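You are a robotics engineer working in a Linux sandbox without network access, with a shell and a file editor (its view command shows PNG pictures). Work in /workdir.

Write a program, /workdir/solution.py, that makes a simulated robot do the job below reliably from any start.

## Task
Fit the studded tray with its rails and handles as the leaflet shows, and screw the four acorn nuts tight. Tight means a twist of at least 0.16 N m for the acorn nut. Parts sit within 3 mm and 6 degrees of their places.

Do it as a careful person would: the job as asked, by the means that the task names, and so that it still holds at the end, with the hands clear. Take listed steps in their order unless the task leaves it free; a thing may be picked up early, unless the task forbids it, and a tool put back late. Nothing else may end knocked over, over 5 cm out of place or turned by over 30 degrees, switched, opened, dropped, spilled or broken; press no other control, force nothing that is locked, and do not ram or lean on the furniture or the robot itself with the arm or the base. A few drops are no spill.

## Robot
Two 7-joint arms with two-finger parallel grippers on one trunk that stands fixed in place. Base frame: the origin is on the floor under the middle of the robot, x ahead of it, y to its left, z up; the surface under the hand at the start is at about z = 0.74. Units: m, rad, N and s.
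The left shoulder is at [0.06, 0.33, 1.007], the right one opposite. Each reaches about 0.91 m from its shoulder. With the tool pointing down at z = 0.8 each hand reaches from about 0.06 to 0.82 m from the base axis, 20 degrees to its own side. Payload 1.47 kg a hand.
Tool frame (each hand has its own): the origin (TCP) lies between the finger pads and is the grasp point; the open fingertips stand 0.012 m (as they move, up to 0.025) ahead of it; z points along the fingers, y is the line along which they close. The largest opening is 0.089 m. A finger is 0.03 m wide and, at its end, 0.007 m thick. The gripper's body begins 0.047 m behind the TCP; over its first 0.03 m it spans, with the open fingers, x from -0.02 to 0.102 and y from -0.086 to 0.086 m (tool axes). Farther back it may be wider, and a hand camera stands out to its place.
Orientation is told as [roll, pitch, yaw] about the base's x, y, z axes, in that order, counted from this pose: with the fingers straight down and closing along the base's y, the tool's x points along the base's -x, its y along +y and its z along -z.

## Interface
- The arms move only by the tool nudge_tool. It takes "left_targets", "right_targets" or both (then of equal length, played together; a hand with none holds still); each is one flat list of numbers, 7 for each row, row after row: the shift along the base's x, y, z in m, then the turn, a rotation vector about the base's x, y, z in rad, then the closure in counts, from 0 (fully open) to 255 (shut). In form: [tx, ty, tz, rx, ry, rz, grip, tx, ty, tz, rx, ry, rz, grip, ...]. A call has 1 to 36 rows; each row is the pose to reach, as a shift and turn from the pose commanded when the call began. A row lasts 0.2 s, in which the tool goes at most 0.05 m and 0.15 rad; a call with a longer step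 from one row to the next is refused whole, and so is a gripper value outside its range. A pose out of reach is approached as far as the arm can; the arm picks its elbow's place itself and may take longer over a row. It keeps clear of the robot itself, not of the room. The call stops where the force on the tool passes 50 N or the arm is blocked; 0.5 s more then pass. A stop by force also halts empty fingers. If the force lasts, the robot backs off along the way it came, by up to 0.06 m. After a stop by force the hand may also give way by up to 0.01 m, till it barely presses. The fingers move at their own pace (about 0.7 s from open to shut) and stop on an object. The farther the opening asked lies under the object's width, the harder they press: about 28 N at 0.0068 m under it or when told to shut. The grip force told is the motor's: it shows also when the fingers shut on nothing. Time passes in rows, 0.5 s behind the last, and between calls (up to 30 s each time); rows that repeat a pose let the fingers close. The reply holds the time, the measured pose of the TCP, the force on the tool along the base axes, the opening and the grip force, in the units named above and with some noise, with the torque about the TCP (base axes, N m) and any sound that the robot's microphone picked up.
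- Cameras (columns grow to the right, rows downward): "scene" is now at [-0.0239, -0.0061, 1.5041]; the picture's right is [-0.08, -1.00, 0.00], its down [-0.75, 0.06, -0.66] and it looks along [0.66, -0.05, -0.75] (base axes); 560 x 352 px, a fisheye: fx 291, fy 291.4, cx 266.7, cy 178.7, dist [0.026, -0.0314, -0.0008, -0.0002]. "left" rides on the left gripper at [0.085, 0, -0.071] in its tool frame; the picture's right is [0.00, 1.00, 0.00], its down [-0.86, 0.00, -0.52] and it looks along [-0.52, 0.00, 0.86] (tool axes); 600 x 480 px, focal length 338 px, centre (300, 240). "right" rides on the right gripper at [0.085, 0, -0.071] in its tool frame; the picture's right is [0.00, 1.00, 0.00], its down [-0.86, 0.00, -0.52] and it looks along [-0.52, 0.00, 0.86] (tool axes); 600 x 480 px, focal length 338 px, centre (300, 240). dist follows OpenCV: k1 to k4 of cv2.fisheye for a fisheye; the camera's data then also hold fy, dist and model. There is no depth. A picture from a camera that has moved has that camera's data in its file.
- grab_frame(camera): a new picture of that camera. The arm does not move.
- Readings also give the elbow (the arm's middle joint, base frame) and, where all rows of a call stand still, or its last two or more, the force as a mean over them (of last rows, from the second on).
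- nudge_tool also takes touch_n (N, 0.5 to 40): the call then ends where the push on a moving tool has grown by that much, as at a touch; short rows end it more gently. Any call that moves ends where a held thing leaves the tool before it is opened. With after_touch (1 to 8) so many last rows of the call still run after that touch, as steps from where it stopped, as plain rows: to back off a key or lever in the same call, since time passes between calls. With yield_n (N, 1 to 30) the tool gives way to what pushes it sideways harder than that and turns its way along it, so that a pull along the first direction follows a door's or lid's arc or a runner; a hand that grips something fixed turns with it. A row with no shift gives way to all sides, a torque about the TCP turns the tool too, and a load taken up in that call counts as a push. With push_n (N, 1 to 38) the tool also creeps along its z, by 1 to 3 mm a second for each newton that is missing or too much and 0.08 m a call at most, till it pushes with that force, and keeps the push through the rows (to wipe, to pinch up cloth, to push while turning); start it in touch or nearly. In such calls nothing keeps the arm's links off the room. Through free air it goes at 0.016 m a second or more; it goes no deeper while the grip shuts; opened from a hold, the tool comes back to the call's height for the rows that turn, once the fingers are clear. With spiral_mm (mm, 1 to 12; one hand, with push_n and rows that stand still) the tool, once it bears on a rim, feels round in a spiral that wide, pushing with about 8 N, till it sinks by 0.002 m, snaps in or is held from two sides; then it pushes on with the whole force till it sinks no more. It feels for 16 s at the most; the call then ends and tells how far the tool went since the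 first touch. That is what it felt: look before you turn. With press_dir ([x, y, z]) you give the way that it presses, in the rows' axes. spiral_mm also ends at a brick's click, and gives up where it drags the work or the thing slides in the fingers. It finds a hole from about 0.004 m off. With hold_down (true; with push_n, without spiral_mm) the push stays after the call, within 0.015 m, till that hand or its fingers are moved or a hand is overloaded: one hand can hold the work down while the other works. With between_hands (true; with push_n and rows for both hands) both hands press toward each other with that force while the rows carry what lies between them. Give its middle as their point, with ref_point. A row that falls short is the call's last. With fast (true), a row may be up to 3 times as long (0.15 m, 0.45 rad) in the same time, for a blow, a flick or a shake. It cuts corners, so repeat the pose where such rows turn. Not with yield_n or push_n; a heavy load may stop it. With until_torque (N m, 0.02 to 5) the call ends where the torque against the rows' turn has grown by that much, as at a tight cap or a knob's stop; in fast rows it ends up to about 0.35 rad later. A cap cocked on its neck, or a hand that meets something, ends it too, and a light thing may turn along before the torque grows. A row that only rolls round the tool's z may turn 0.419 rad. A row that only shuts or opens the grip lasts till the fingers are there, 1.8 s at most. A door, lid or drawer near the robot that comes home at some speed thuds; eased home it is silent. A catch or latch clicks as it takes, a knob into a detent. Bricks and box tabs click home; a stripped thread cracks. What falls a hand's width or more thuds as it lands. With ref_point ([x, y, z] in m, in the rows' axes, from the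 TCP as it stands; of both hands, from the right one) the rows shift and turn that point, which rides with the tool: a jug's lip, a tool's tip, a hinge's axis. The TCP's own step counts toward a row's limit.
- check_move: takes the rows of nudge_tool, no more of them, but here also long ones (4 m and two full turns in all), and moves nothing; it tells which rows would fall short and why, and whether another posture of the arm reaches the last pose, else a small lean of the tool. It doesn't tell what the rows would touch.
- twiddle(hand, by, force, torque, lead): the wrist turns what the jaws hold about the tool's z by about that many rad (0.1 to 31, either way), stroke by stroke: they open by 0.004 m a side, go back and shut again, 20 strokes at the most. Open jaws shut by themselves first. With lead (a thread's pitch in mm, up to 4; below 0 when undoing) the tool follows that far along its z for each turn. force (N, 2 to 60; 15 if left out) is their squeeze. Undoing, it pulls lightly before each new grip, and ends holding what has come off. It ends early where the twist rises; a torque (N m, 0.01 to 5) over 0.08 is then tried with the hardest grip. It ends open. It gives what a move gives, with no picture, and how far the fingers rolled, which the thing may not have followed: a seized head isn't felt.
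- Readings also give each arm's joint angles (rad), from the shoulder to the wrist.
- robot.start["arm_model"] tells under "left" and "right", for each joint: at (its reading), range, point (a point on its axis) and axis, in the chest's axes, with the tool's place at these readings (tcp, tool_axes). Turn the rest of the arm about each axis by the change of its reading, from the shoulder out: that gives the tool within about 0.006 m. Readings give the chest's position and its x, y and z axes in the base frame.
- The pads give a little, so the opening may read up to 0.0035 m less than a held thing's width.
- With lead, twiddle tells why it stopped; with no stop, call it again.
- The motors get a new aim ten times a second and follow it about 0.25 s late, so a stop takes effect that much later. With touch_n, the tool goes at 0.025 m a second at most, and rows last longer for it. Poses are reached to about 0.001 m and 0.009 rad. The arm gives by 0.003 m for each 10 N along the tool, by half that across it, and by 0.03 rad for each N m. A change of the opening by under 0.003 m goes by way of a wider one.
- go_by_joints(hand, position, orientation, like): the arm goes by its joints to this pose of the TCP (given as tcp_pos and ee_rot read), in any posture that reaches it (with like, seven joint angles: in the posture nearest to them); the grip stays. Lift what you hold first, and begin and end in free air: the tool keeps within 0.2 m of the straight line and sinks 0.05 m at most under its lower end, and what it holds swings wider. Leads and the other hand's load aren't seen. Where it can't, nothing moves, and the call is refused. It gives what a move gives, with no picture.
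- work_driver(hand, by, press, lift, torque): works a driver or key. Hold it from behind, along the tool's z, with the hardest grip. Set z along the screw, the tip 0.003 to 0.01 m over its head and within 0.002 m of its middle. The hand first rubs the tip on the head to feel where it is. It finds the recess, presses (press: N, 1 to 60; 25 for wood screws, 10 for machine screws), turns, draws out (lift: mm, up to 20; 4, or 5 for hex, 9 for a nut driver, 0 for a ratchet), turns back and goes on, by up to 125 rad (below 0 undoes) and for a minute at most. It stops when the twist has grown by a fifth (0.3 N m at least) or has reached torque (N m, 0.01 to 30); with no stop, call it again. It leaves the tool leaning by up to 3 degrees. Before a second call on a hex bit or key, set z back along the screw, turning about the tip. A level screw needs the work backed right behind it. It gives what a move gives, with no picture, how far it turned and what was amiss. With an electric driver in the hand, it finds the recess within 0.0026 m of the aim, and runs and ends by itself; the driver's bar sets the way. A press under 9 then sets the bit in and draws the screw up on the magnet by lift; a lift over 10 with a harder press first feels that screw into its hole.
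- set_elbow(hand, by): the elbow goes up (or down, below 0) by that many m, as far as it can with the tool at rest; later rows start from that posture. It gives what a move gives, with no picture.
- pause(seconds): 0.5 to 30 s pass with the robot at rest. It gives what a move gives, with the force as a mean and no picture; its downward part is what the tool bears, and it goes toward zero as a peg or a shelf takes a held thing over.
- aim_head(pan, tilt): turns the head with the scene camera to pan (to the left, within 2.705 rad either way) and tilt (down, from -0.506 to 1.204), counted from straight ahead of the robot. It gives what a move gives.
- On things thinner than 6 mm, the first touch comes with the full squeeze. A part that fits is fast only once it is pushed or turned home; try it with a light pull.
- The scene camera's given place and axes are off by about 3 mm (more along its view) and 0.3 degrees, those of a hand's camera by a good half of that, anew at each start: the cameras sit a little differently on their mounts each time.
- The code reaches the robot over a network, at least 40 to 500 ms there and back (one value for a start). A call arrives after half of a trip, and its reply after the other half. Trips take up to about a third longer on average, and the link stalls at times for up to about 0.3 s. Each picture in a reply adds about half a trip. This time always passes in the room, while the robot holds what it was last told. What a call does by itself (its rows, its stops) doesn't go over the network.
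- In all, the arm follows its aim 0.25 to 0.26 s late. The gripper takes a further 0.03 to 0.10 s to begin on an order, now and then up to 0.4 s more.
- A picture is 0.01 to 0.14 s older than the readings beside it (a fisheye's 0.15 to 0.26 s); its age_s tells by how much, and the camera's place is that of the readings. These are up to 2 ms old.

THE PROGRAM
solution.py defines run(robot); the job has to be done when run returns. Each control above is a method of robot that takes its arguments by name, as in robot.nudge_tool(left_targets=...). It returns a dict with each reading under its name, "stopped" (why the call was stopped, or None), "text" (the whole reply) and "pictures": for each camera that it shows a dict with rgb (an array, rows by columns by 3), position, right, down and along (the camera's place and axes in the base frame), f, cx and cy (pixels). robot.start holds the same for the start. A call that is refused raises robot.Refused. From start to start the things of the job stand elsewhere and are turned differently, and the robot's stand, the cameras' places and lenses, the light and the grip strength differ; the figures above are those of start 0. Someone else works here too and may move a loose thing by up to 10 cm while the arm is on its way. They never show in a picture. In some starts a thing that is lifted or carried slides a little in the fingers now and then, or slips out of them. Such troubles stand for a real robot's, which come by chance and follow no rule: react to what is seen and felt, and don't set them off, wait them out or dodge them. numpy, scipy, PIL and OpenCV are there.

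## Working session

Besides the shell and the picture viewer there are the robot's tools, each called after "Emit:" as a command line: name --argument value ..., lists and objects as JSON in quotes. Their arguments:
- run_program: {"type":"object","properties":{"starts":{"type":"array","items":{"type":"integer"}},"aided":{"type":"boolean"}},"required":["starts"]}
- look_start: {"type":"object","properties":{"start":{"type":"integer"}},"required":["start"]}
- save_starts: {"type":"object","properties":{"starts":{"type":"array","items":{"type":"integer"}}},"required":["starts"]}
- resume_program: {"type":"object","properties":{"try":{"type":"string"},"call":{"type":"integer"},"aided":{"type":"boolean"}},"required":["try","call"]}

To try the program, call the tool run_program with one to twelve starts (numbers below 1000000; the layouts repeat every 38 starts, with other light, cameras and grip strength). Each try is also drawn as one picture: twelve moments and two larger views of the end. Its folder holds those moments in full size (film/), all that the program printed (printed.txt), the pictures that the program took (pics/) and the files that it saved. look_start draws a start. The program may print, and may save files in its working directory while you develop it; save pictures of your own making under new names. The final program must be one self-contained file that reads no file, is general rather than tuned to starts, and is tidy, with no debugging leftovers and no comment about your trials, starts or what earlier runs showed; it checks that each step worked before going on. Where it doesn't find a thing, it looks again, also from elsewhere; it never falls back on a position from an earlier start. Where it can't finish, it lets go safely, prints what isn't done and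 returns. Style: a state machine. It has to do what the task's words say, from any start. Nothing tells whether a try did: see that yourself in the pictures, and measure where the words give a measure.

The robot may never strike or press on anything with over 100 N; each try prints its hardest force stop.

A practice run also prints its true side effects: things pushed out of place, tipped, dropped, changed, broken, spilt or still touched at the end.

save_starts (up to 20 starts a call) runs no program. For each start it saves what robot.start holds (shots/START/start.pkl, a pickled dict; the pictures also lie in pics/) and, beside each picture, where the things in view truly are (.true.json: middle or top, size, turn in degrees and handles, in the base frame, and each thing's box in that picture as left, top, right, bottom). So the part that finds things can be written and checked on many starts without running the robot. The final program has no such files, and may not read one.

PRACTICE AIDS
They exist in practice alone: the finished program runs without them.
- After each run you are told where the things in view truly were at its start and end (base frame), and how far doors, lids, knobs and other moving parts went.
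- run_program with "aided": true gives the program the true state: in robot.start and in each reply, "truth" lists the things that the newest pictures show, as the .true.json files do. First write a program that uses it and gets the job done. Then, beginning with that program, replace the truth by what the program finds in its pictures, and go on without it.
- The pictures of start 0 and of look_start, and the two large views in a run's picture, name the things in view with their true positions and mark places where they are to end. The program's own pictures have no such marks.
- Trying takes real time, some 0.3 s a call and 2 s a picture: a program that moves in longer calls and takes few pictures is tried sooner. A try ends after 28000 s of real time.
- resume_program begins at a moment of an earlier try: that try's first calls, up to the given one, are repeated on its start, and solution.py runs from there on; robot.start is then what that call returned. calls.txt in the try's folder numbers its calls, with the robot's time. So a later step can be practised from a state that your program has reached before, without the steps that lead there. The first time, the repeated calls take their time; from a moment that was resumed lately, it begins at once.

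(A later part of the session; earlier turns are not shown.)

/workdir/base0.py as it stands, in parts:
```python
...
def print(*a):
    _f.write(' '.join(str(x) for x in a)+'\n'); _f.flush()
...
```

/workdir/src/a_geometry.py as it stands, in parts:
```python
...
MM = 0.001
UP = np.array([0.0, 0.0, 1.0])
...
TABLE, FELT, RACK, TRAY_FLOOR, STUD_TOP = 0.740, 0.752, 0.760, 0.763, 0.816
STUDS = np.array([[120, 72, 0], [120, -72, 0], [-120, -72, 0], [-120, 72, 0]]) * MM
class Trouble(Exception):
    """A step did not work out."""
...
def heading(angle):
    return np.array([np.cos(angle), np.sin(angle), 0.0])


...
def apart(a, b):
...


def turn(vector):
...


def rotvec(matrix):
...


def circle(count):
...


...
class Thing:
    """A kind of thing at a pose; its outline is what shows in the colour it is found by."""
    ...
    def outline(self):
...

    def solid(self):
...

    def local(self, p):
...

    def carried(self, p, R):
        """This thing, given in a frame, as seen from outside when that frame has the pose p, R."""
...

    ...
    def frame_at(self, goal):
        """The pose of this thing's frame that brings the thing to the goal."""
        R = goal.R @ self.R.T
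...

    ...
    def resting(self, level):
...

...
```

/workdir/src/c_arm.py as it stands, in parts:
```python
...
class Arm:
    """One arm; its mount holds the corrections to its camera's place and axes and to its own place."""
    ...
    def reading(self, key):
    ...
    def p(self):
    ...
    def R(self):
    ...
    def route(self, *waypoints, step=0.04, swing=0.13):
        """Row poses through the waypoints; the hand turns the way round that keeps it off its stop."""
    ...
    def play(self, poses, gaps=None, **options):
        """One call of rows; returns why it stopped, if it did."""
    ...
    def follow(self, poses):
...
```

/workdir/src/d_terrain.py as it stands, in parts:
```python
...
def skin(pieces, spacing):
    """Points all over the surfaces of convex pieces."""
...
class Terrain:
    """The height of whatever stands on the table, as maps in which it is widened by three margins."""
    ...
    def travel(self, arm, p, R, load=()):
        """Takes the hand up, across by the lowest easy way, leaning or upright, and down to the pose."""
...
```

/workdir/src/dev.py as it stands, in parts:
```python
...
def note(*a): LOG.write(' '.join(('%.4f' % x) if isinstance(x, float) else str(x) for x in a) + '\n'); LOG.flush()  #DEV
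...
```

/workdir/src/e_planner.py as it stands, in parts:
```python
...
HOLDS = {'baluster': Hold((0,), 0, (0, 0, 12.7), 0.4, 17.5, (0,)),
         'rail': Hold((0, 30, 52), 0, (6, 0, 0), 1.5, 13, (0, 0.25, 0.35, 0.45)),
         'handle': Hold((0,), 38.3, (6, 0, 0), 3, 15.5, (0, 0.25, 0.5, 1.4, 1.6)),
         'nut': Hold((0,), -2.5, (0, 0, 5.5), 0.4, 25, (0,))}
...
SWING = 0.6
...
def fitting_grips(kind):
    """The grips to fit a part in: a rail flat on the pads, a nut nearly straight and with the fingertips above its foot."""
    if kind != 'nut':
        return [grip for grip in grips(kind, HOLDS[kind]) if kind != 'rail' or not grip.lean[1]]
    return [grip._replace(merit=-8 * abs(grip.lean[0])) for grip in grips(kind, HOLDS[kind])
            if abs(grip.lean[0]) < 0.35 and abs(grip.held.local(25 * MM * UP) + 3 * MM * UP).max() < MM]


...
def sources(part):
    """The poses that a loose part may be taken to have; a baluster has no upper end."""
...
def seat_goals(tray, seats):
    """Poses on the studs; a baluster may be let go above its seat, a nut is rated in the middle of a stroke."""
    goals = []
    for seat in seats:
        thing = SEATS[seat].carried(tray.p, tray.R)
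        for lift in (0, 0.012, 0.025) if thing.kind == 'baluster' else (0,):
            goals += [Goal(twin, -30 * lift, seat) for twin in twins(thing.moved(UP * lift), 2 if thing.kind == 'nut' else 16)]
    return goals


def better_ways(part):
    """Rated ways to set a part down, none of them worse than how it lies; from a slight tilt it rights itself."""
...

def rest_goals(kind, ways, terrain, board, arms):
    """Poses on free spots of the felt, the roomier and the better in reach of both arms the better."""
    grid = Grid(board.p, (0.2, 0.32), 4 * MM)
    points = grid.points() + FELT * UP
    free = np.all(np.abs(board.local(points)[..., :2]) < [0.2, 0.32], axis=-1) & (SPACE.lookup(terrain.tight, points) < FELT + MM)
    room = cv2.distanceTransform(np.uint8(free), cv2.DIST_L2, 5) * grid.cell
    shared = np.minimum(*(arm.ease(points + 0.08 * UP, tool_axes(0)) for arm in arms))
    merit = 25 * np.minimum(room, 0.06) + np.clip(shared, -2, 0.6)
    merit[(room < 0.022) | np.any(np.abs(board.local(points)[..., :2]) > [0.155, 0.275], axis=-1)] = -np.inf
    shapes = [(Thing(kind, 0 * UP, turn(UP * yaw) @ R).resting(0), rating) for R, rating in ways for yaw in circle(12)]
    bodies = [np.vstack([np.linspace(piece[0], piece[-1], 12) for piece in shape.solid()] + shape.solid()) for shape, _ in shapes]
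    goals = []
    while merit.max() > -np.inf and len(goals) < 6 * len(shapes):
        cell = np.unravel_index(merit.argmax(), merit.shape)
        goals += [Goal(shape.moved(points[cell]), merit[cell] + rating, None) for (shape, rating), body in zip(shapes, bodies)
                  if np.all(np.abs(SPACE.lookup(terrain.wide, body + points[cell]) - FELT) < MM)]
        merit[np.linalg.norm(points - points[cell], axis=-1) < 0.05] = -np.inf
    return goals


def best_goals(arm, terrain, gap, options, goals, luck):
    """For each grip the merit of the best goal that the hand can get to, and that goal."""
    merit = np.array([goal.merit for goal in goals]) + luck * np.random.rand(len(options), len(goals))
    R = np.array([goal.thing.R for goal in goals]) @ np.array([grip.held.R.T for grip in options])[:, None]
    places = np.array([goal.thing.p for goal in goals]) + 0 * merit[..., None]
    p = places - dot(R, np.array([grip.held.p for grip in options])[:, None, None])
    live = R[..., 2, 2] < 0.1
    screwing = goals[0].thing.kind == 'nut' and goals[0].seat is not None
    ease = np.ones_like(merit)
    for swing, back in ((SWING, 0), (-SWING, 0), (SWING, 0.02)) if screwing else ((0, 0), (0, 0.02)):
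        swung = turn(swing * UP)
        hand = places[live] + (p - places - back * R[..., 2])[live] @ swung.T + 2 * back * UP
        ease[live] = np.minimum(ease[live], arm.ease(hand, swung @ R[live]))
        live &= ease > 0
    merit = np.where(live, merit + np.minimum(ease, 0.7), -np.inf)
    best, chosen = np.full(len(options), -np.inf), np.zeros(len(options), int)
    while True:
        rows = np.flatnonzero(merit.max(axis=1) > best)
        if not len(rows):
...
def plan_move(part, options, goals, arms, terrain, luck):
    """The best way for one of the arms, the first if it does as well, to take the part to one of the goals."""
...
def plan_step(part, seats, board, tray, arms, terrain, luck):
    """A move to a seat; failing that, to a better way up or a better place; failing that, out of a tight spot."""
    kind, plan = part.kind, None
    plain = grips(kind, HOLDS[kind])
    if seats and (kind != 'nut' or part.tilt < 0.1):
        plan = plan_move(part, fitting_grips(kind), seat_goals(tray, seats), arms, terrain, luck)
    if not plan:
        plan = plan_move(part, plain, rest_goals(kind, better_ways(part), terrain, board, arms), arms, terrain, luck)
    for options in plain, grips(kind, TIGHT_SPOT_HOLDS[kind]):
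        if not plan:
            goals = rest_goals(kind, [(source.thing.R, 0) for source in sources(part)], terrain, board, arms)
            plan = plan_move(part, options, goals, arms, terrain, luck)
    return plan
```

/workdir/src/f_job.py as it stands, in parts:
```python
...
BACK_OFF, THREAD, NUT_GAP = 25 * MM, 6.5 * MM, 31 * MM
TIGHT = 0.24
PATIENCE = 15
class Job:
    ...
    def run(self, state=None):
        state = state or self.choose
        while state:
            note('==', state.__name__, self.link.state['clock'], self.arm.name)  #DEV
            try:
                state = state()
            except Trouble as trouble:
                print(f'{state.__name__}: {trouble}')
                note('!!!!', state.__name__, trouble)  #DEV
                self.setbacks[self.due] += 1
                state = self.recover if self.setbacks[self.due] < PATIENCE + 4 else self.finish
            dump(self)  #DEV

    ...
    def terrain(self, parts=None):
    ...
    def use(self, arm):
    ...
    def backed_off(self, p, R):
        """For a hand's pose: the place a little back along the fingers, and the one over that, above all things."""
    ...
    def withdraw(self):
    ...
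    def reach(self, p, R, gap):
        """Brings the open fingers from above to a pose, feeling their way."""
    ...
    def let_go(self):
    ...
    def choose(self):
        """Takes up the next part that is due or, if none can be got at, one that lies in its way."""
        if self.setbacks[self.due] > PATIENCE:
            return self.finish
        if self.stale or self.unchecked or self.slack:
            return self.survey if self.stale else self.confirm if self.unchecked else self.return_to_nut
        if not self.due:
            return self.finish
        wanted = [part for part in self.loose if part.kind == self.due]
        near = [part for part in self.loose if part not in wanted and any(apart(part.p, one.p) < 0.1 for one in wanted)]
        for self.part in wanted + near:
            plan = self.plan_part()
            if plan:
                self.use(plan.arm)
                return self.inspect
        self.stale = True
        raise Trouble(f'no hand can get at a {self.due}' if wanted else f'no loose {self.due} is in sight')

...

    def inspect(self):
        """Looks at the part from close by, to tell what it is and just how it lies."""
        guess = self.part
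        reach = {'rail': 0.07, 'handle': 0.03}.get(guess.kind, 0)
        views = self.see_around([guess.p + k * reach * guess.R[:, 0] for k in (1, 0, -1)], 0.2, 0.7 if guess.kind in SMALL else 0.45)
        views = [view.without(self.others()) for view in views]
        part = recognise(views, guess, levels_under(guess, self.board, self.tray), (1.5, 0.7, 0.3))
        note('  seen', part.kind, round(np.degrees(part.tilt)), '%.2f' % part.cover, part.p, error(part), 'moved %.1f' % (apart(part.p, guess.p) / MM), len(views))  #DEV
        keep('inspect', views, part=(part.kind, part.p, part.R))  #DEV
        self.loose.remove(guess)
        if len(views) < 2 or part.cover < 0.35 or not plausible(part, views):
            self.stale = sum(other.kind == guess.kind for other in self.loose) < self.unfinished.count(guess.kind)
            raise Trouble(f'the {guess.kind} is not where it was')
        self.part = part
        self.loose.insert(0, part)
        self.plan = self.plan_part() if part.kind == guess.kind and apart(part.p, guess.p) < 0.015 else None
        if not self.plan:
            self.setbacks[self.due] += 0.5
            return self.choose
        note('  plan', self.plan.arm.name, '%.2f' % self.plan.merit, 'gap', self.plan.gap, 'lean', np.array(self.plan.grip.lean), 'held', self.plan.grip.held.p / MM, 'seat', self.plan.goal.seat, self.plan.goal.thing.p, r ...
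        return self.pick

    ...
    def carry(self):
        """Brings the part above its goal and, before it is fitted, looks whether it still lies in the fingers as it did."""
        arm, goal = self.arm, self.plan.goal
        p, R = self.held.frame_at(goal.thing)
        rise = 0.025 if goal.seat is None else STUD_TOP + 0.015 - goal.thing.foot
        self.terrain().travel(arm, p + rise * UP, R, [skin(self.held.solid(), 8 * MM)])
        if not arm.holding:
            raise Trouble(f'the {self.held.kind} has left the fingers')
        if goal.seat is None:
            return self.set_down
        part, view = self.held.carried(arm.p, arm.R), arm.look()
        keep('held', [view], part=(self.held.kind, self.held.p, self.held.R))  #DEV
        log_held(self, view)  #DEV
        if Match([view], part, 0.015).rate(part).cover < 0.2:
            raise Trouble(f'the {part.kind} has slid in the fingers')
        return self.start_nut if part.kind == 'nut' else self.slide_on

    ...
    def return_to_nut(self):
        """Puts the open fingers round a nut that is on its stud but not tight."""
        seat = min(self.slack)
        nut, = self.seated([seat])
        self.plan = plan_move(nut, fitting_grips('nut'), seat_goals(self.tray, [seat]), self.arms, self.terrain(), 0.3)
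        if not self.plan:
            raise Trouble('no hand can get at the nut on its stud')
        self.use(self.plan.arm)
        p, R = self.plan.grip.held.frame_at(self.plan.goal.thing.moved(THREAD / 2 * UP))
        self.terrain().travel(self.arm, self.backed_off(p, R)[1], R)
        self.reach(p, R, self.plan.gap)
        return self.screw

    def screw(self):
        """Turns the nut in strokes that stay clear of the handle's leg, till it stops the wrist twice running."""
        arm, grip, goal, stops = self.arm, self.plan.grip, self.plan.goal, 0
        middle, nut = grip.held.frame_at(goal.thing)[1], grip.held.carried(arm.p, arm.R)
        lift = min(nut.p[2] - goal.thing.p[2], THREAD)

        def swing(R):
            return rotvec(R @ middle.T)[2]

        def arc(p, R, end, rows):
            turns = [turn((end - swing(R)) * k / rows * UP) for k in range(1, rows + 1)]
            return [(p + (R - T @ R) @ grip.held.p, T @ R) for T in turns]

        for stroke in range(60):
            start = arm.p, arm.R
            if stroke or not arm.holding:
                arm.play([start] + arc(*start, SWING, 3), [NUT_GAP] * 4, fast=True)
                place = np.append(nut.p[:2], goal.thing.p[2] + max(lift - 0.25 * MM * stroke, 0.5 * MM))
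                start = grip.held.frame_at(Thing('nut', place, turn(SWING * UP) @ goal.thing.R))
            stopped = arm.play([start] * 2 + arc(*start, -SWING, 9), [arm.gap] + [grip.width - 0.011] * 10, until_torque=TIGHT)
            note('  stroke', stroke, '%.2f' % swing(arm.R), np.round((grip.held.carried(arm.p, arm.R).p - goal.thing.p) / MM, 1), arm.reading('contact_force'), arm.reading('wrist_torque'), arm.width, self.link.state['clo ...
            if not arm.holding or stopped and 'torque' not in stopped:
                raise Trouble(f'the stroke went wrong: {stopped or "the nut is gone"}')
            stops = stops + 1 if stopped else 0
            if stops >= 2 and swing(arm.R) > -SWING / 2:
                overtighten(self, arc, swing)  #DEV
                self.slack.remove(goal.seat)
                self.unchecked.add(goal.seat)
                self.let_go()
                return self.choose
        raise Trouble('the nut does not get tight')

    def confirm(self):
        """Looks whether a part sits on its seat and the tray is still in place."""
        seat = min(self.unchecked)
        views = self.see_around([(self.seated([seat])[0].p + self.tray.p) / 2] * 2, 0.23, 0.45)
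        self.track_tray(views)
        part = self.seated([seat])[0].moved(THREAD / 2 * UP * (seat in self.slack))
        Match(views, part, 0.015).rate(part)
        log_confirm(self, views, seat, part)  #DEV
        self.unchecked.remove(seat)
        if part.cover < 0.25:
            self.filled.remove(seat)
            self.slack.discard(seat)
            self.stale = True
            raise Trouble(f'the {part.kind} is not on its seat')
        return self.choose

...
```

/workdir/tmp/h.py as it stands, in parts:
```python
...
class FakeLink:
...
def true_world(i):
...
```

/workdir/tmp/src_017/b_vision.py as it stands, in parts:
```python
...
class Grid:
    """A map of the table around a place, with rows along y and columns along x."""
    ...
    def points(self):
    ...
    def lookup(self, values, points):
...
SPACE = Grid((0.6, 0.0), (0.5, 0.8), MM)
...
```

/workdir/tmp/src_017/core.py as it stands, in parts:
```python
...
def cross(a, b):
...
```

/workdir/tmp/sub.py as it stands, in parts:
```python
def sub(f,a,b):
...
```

View /workdir/tmp/v.png

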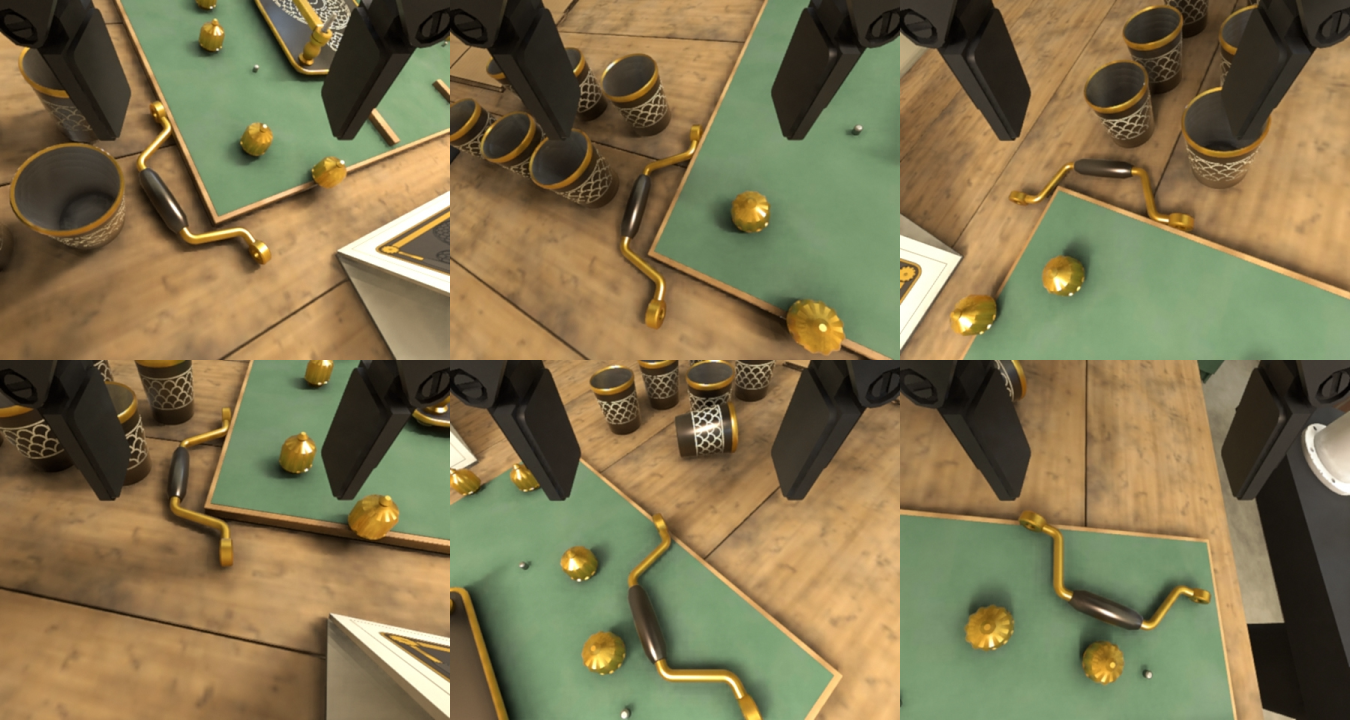

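```bash
cd /workdir; export OMP_NUM_THREADS=1; cp -r src tmp/src_020; grep -h gripped runs/0[12]*/log.txt | awk '{print int($NF+0.5)}' | sort -n | uniq -c | tr '\n' ';'; cat tmp/t8.py; cat > tmp/e1.py <<'E'
exec(open('/workdir/tmp/sub.py').read())
sub('f_job.py','''        p, R = self.plan.grip.held.frame_at(self.plan.goal.thing.moved(THREAD / 2 * UP))
''','''        p, R = self.plan.grip.held.frame_at(self.plan.goal.thing)
''')
s=open('/workdir/src/f_job.py').read()
a=s.index('    def screw(self):'); b=s.index('    def confirm(self):')
s=s[:a]+'''    def screw(self):
        """Turns the nut in strokes that stay clear of the handle's leg, till it withstands the twist in mid-stroke."""
        arm, grip, goal = self.arm, self.plan.grip, self.plan.goal
        middle = grip.held.frame_at(goal.thing)[1]
        place = np.append(grip.held.carried(arm.p, arm.R).p[:2], goal.thing.p[2])
        twist, proofs = 0.0, 0

        def arc(p, R, end, rows):
            turns = [turn((end - rotvec(R @ middle.T)[2]) * k / rows * UP) for k in range(1, rows + 1)]
            return [(p + (R - T @ R) @ grip.held.p, T @ R) for T in turns]

        for stroke in range(55):
            start, snug = (arm.p, arm.R), twist > TIGHT / 2
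            if stroke or not arm.holding:
                arm.play([start] + arc(*start, SWING, 3), [NUT_GAP] * 4, fast=True)
                start = grip.held.frame_at(Thing('nut', place, turn(SWING * UP) @ goal.thing.R))
            poses = [start] * 2 + arc(*start, 0 if snug else -SWING, 9)
            stopped = arm.play(poses, [arm.gap] + [grip.width - 0.011] * 10, until_torque=2.5 * TIGHT)
            twist = arm.reading('wrist_torque')[2]
            note('  stroke', stroke, '%.2f' % rotvec(arm.R @ middle.T)[2], np.round((grip.held.carried(arm.p, arm.R).p - goal.thing.p) / MM, 1), arm.reading('contact_force'), arm.reading('wrist_torque'), arm.width, self.link.state['clock'], stopped or '') if stroke % 10 == 0 or stopped or snug or twist > TIGHT / 2 else 0  #DEV
            if not arm.holding or stopped and 'torque' not in stopped:
                raise Trouble(f'the stroke went wrong: {stopped or "the nut is gone"}')
            proofs = proofs + (twist > 1.15 * TIGHT) if snug else 0
            if proofs == 2:
                self.slack.remove(goal.seat)
                self.unchecked.add(goal.seat)
                self.let_go()
                return self.choose
        raise Trouble('the nut does not get tight')

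'''+s[b:]
open('/workdir/src/f_job.py','w').write(s)
sub('f_job.py','TIGHT = 0.24','TIGHT = 0.16')
sub('e_planner.py','abs(grip.held.local(25 * MM * UP) + 3 * MM * UP).max() < MM]','abs(grip.held.local(25 * MM * UP) + 6 * MM * UP).max() < 1.2 * MM]')
sub('e_planner.py','''    """Poses on the studs; a baluster may be let go above its seat, a nut is rated in the middle of a stroke."""''','''    """Poses on the studs; a baluster may be let go above its seat, a nut is rated in the middle of a late stroke."""''')
sub('e_planner.py','''(0, 0.012, 0.025) if thing.kind == 'baluster' else (0,):''','''{'baluster': (0, 0.012, 0.025), 'nut': (0.002,)}.get(thing.kind, (0,)):''')
# rest goals centred on the hold
sub('e_planner.py','''def rest_goals(kind, ways, terrain, board, arms):
    """Poses on free spots of the felt, the roomier and the better in reach of both arms the better."""
    grid = Grid(board.p, (0.2, 0.32), 4 * MM)''','''def rest_goals(part, ways, terrain, board, arms):
    """Poses on free spots of the felt, the roomier and the better in reach of both arms the better."""
    kind, grid = part.kind, Grid(board.p, (0.2, 0.32), 4 * MM)''')
sub('e_planner.py','''    shapes = [(Thing(kind, 0 * UP, turn(UP * yaw) @ R).resting(0), rating) for R, rating in ways for yaw in circle(12)]
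''','''    axes = [(turn(UP * yaw) @ R, rating) for R, rating in ways for yaw in circle(12)]
    shapes = [(Thing(kind, -R[:, 2] * HOLDS[kind].z * MM, R).resting(0), rating) for R, rating in axes]
''')
sub('e_planner.py','''        merit[np.linalg.norm(points - points[cell], axis=-1) < 0.05] = -np.inf
    return goals
''','''        merit[np.linalg.norm(points - points[cell], axis=-1) < 0.05] = -np.inf
    return [goal for goal in goals if apart(goal.thing.p, part.p) > 0.04 or abs(goal.thing.tilt - part.tilt) > 0.4]


def footing(tray, board):
    """How far inside the board's edges each stud stands, and with it the foot below it."""
    return np.min([0.18, 0.3] - np.abs(board.local(STUDS @ tray.R.T + tray.p)[:, :2]), axis=1)


def safer_footing(tray, board, terrain):
    """The worst placed stud, and the shift of it that best brings the tray onto the board without pushing anything."""
    corner = tray.R @ STUDS[footing(tray, board).argmin()]
    rim = tray.local(skin(tray.outline(), 5 * MM))

    def merit(shift):
        spin = np.cross(corner, shift) / (2 * corner @ corner)
        moved = tray.moved(shift - np.cross(spin, corner), spin)
        pushing = np.count_nonzero(SPACE.lookup(terrain.roomy, rim @ moved.R.T + moved.p) > FELT + MM)
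        return min(footing(moved, board).min(), 0.012) - 0.15 * np.linalg.norm(shift) - 3 * MM * pushing ** 0.5

    return tray.p + corner, max((reach * heading(way) for reach in np.arange(0, 0.045, 0.004) for way in circle(24)), key=merit)
''')
sub('e_planner.py','rest_goals(kind, better_ways(part)','rest_goals(part, better_ways(part)')
sub('e_planner.py','rest_goals(kind, [(source','rest_goals(part, [(source')
sub('f_job.py','''        if not self.due:
            return self.finish
''','''        if not self.due:
            return self.finish
        if not self.filled and self.surveys < 4 and footing(self.tray, self.board).min() < 2 * MM:
            return self.secure_tray
''')
sub('f_job.py','''    def inspect(self):''','''    def secure_tray(self):
        """Takes a corner of the tray that overhangs the board by its stud, lifts it a little and slides it onto the board."""
        self.stale = True
        stud, shift = safer_footing(self.tray, self.board, Terrain(self.clutter, [self.board] + self.loose))
        grasp = Thing('baluster', stud + 0.025 * UP)
        plan = plan_move(grasp, fitting_grips('baluster'), sources(grasp), self.arms, self.terrain(), 0.01)
        if not plan:
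            raise Trouble('no hand can get at the stud')
        self.use(plan.arm)
        arm, (p, R) = plan.arm, plan.grip.held.frame_at(plan.source)
        self.terrain().travel(arm, self.backed_off(p + 0.02 * UP, R)[1], R)
        self.reach(p, R, plan.gap)
        arm.grip(0)
        note('  secure', footing(self.tray, self.board) / MM, shift / MM, plan.grip.lean, arm.width, arm.reading('contact_force'))  #DEV
        if not 3 * MM < arm.width < 8 * MM:
            raise Trouble('the fingers did not get the stud')
        arm.follow(arm.route((p + 3 * MM * UP, R), (p + 3 * MM * UP + shift, R), (p + shift, R), step=3 * MM))
        note('  secured', arm.width, arm.reading('contact_force'), arm.reading('wrist_torque'))  #DEV
        arm.grip(plan.gap)
        self.withdraw()
        return self.choose

    def inspect(self):''')
sub('f_job.py','''        self.terrain().travel(arm, p + rise * UP, R, [skin(self.held.solid(), 8 * MM)])
''','''        droop = 0.6 if self.held.kind == 'handle' and abs(self.held.p[0]) > 0.05 else 0.08
        load = skin(self.held.solid(), 8 * MM)
        self.terrain().travel(arm, p + rise * UP, R, [load @ turn([0, angle, 0]) for angle in (-droop, droop)])
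''')
sub('f_job.py','except Trouble as trouble:','except (Trouble, ValueError, cv2.error) as trouble:')
E
python tmp/e1.py; sed -i '/^def overtighten/d' src/dev.py; ./build.sh dev
```

```text
     34 0;     15 1;      1 2;      1 3;      1 23;      4 24;      6 25;      6 26;     29 27;     54 28;      1 29;exec(open('/workdir/tmp/h.py').read())
L=FakeLink(); arms=[Arm(L,'left'),Arm(L,'right')]
def real_world(st):
    import os
    f=f'/workdir/tmp/world{st}.pkl'
    if not os.path.exists(f):
        D,S,b,tr=quick(st); H=find_clutter(S,b); P=find_parts(S,b,tr,H,[])
        pickle.dump(([(t.kind,t.p,t.R) for t in [b,tr]+P],np.float16(H-TABLE)),open(f,'wb'))
    T,H=pk(f); T=[Thing(*t) for t in T]; return T[0],T[1],T[2:],np.float32(H)+np.float32(TABLE)
for i in eval(sys.argv[1]):
    b,tr,parts,H=(real_world if len(sys.argv)>2 else true_world)(i); done=[]; out=[]; t0=time.time()
    for kind in ('baluster','rail','handle','nut'):
        todo=sorted([p for p in parts if p.kind==kind],key=lambda p:(-round(p.tilt),p.p[0] if kind=='rail' else 0))
        for part in todo:
            parts.remove(part); s='%s%d'%(kind[0],np.degrees(part.tilt))
            for step in range(5):
                ter=Terrain(H,[b,tr]+parts+[SEATS[k].carried(tr.p,tr.R) for k in done])
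                seats=[k for k,x in enumerate(SEATS) if x.kind==kind and k not in done]
                pl=plan_step(part,seats,b,tr,arms,ter,0.01)
                if pl is None: s+=' FAIL'; done.append(seats[0]); break
                roll=pl.grip.lean[1]
                s+=':%s'%pl.arm.name[0]+('p%.2f'%pl.grip.lean[0] if abs(pl.grip.lean[0])>0.01 else '')+('r%.1f'%roll if abs(roll)>0.01 else '')+('!' if pl.gap<pl.grip.width+0.007 else '')+('T' if abs(pl.grip.width-HOLDS[kind].width*MM)>1e-4 else '')
                if pl.goal.seat is not None:
                    done.append(pl.goal.seat); s+='^'*int(pl.goal.merit<0); break
                t=pl.goal.thing; s+='>%d'%round(np.degrees(t.tilt))
                if t.tilt>0.5:
                    a=t.R[:,2]; part=t if kind not in SMALL else Thing(kind,t.p,turn(UP*azimuth(a))@turn([0,t.tilt,0]))
                else: part=Thing(kind,t.p,np.eye(3) if kind in SMALL else turn(UP*azimuth(t.R[:,0]))).resting(FELT)
            else: s+=' LOOP'; done.append(seats[0])
            if len(s)>4 and not(kind=='baluster' and part.tilt<0.1 and '>' not in s and '!' not in s): out.append(s)
    print(i,'%.0fs'%(time.time()-t0),'  '.join(out),flush=True)
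1512 solution.py
```

```bash
cd /workdir; export OMP_NUM_THREADS=1; cat > tmp/u4.py <<'E'
exec(open('/workdir/tmp/h.py').read())
L=FakeLink(); arms=[Arm(L,'left'),Arm(L,'right')]
for i in (3,6,8,12,14,15,26,37):
    b,tr,parts,H=true_world(i); t0=time.time()
    for k in range(3):
        if footing(tr,b).min()>=2*MM: break
        stud,shift=safer_footing(tr,b,Terrain(H,[b]+parts))
        g=Thing('baluster',stud+0.025*UP); pl=plan_move(g,fitting_grips('baluster'),sources(g),arms,Terrain(H,[b,tr]+parts),0.01)
        c=stud-tr.p; spin=np.cross(c,shift)/(2*c@c); new=tr.moved(shift-np.cross(spin,c),spin)
        print(i,np.round(footing(tr,b)*1000),'shift',np.round(shift*1000),'->',np.round(footing(new,b)*1000),'moved',np.round((new.p-tr.p)*1000),'%.1f deg'%np.degrees(spin[2]),pl and (pl.arm.name,pl.grip.lean,pl.grip.held.p),'%.1fs'%(time.time()-t0))
        tr=new
E
python tmp/u4.py; python tmp/t8.py "[8,10]" r & python tmp/t8.py "[1,6,12,36]"; wait
```

```text
6 [110. 148. -20.  18.] shift [ 31. -31.   0.] -> [ 91. 109.  13.  31.] moved [ 26. -13.   0.] 7.9 deg ('left', (np.float64(0.0), 0), array([0.  , 0.  , 0.02])) 2.1s
8 [119. 134. -13.   2.] shift [28.  0.  0.] -> [ 96. 105.  15.  24.] moved [26.  5.  0.] 2.4 deg ('left', (np.float64(0.0), 0), array([0.  , 0.  , 0.02])) 1.7s
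12 [100. -20. 114. 126.] shift [32.  0.  0.] -> [135.  12. 137. 100.] moved [29.  6.  0.] 2.8 deg ('left', (np.float64(0.0), 0), array([0.  , 0.  , 0.02])) 1.9s
14 [126. -11.  64. 159.] shift [24.  0.  0.] -> [153.  14.  75. 146.] moved [19.  6.  0.] 3.2 deg ('left', (np.float64(0.0), 0), array([0.  , 0.  , 0.02])) 1.8s
15 [143. 120.   3. -20.] shift [31. 18.  0.] -> [108. 100.  20.  12.] moved [26.  5.  0.] -5.8 deg ('left', (np.float64(0.0), 0), array([0.  , 0.  , 0.02])) 1.5s
26 [ 54. 168. 122. -16.] shift [28.  0.  0.] -> [ 67. 153. 153.  12.] moved [22.  7.  0.] 3.8 deg ('left', (np.float64(0.0), 0), array([0.  , 0.  , 0.02])) 1.5s
8 12s h92:rr1.6T>92:lr1.6  n0:r^  n0:l^  n0:l^  n0:lp0.15^
10 7s r0:lp0.20  r0:lp0.40  h92:rp0.40r1.6T>92:lr1.6  n0:l^  n0:r^  n0:r^  n0:r^
1 23s b90:lp1.20^  r0:lp0.40  h0:lp0.20r0.5  n134:rp2.40!>134:rp1.65>52:rp0.45>0:l^  n134:rp1.80>90:rp-0.90>12:l^  n0:r^  n0:l^
6 10s r0:lp-0.40  r0:lr-0.3>22:l  h0:lp0.20r-0.2  n135 FAIL  n0:r^  n0:l^  n0:r^
12 10s r0:lp-0.20  n134:rp2.40>134:lp1.95>52:lp-0.75>0:l^  n0:r^  n0:r^  n0:r^
36 9s r0:rp0.40  r0:rr0.5>22:r  n90:lp-0.45>0:l^  n135:rp2.10>52:lp0.30>0:l^  n0:l^  n0:r^
```

```bash
cd /workdir; export OMP_NUM_THREADS=1; python tmp/t8.py "[6]" r
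```

```text
6 16s r0:lp-0.20  r0:lr0.5>22:l  h0:lp0.20r-0.2  n134:rp-2.10r-0.8T>134:lp1.65>22:l^  n0:l^  n0:r^  n0:lp0.15^
```

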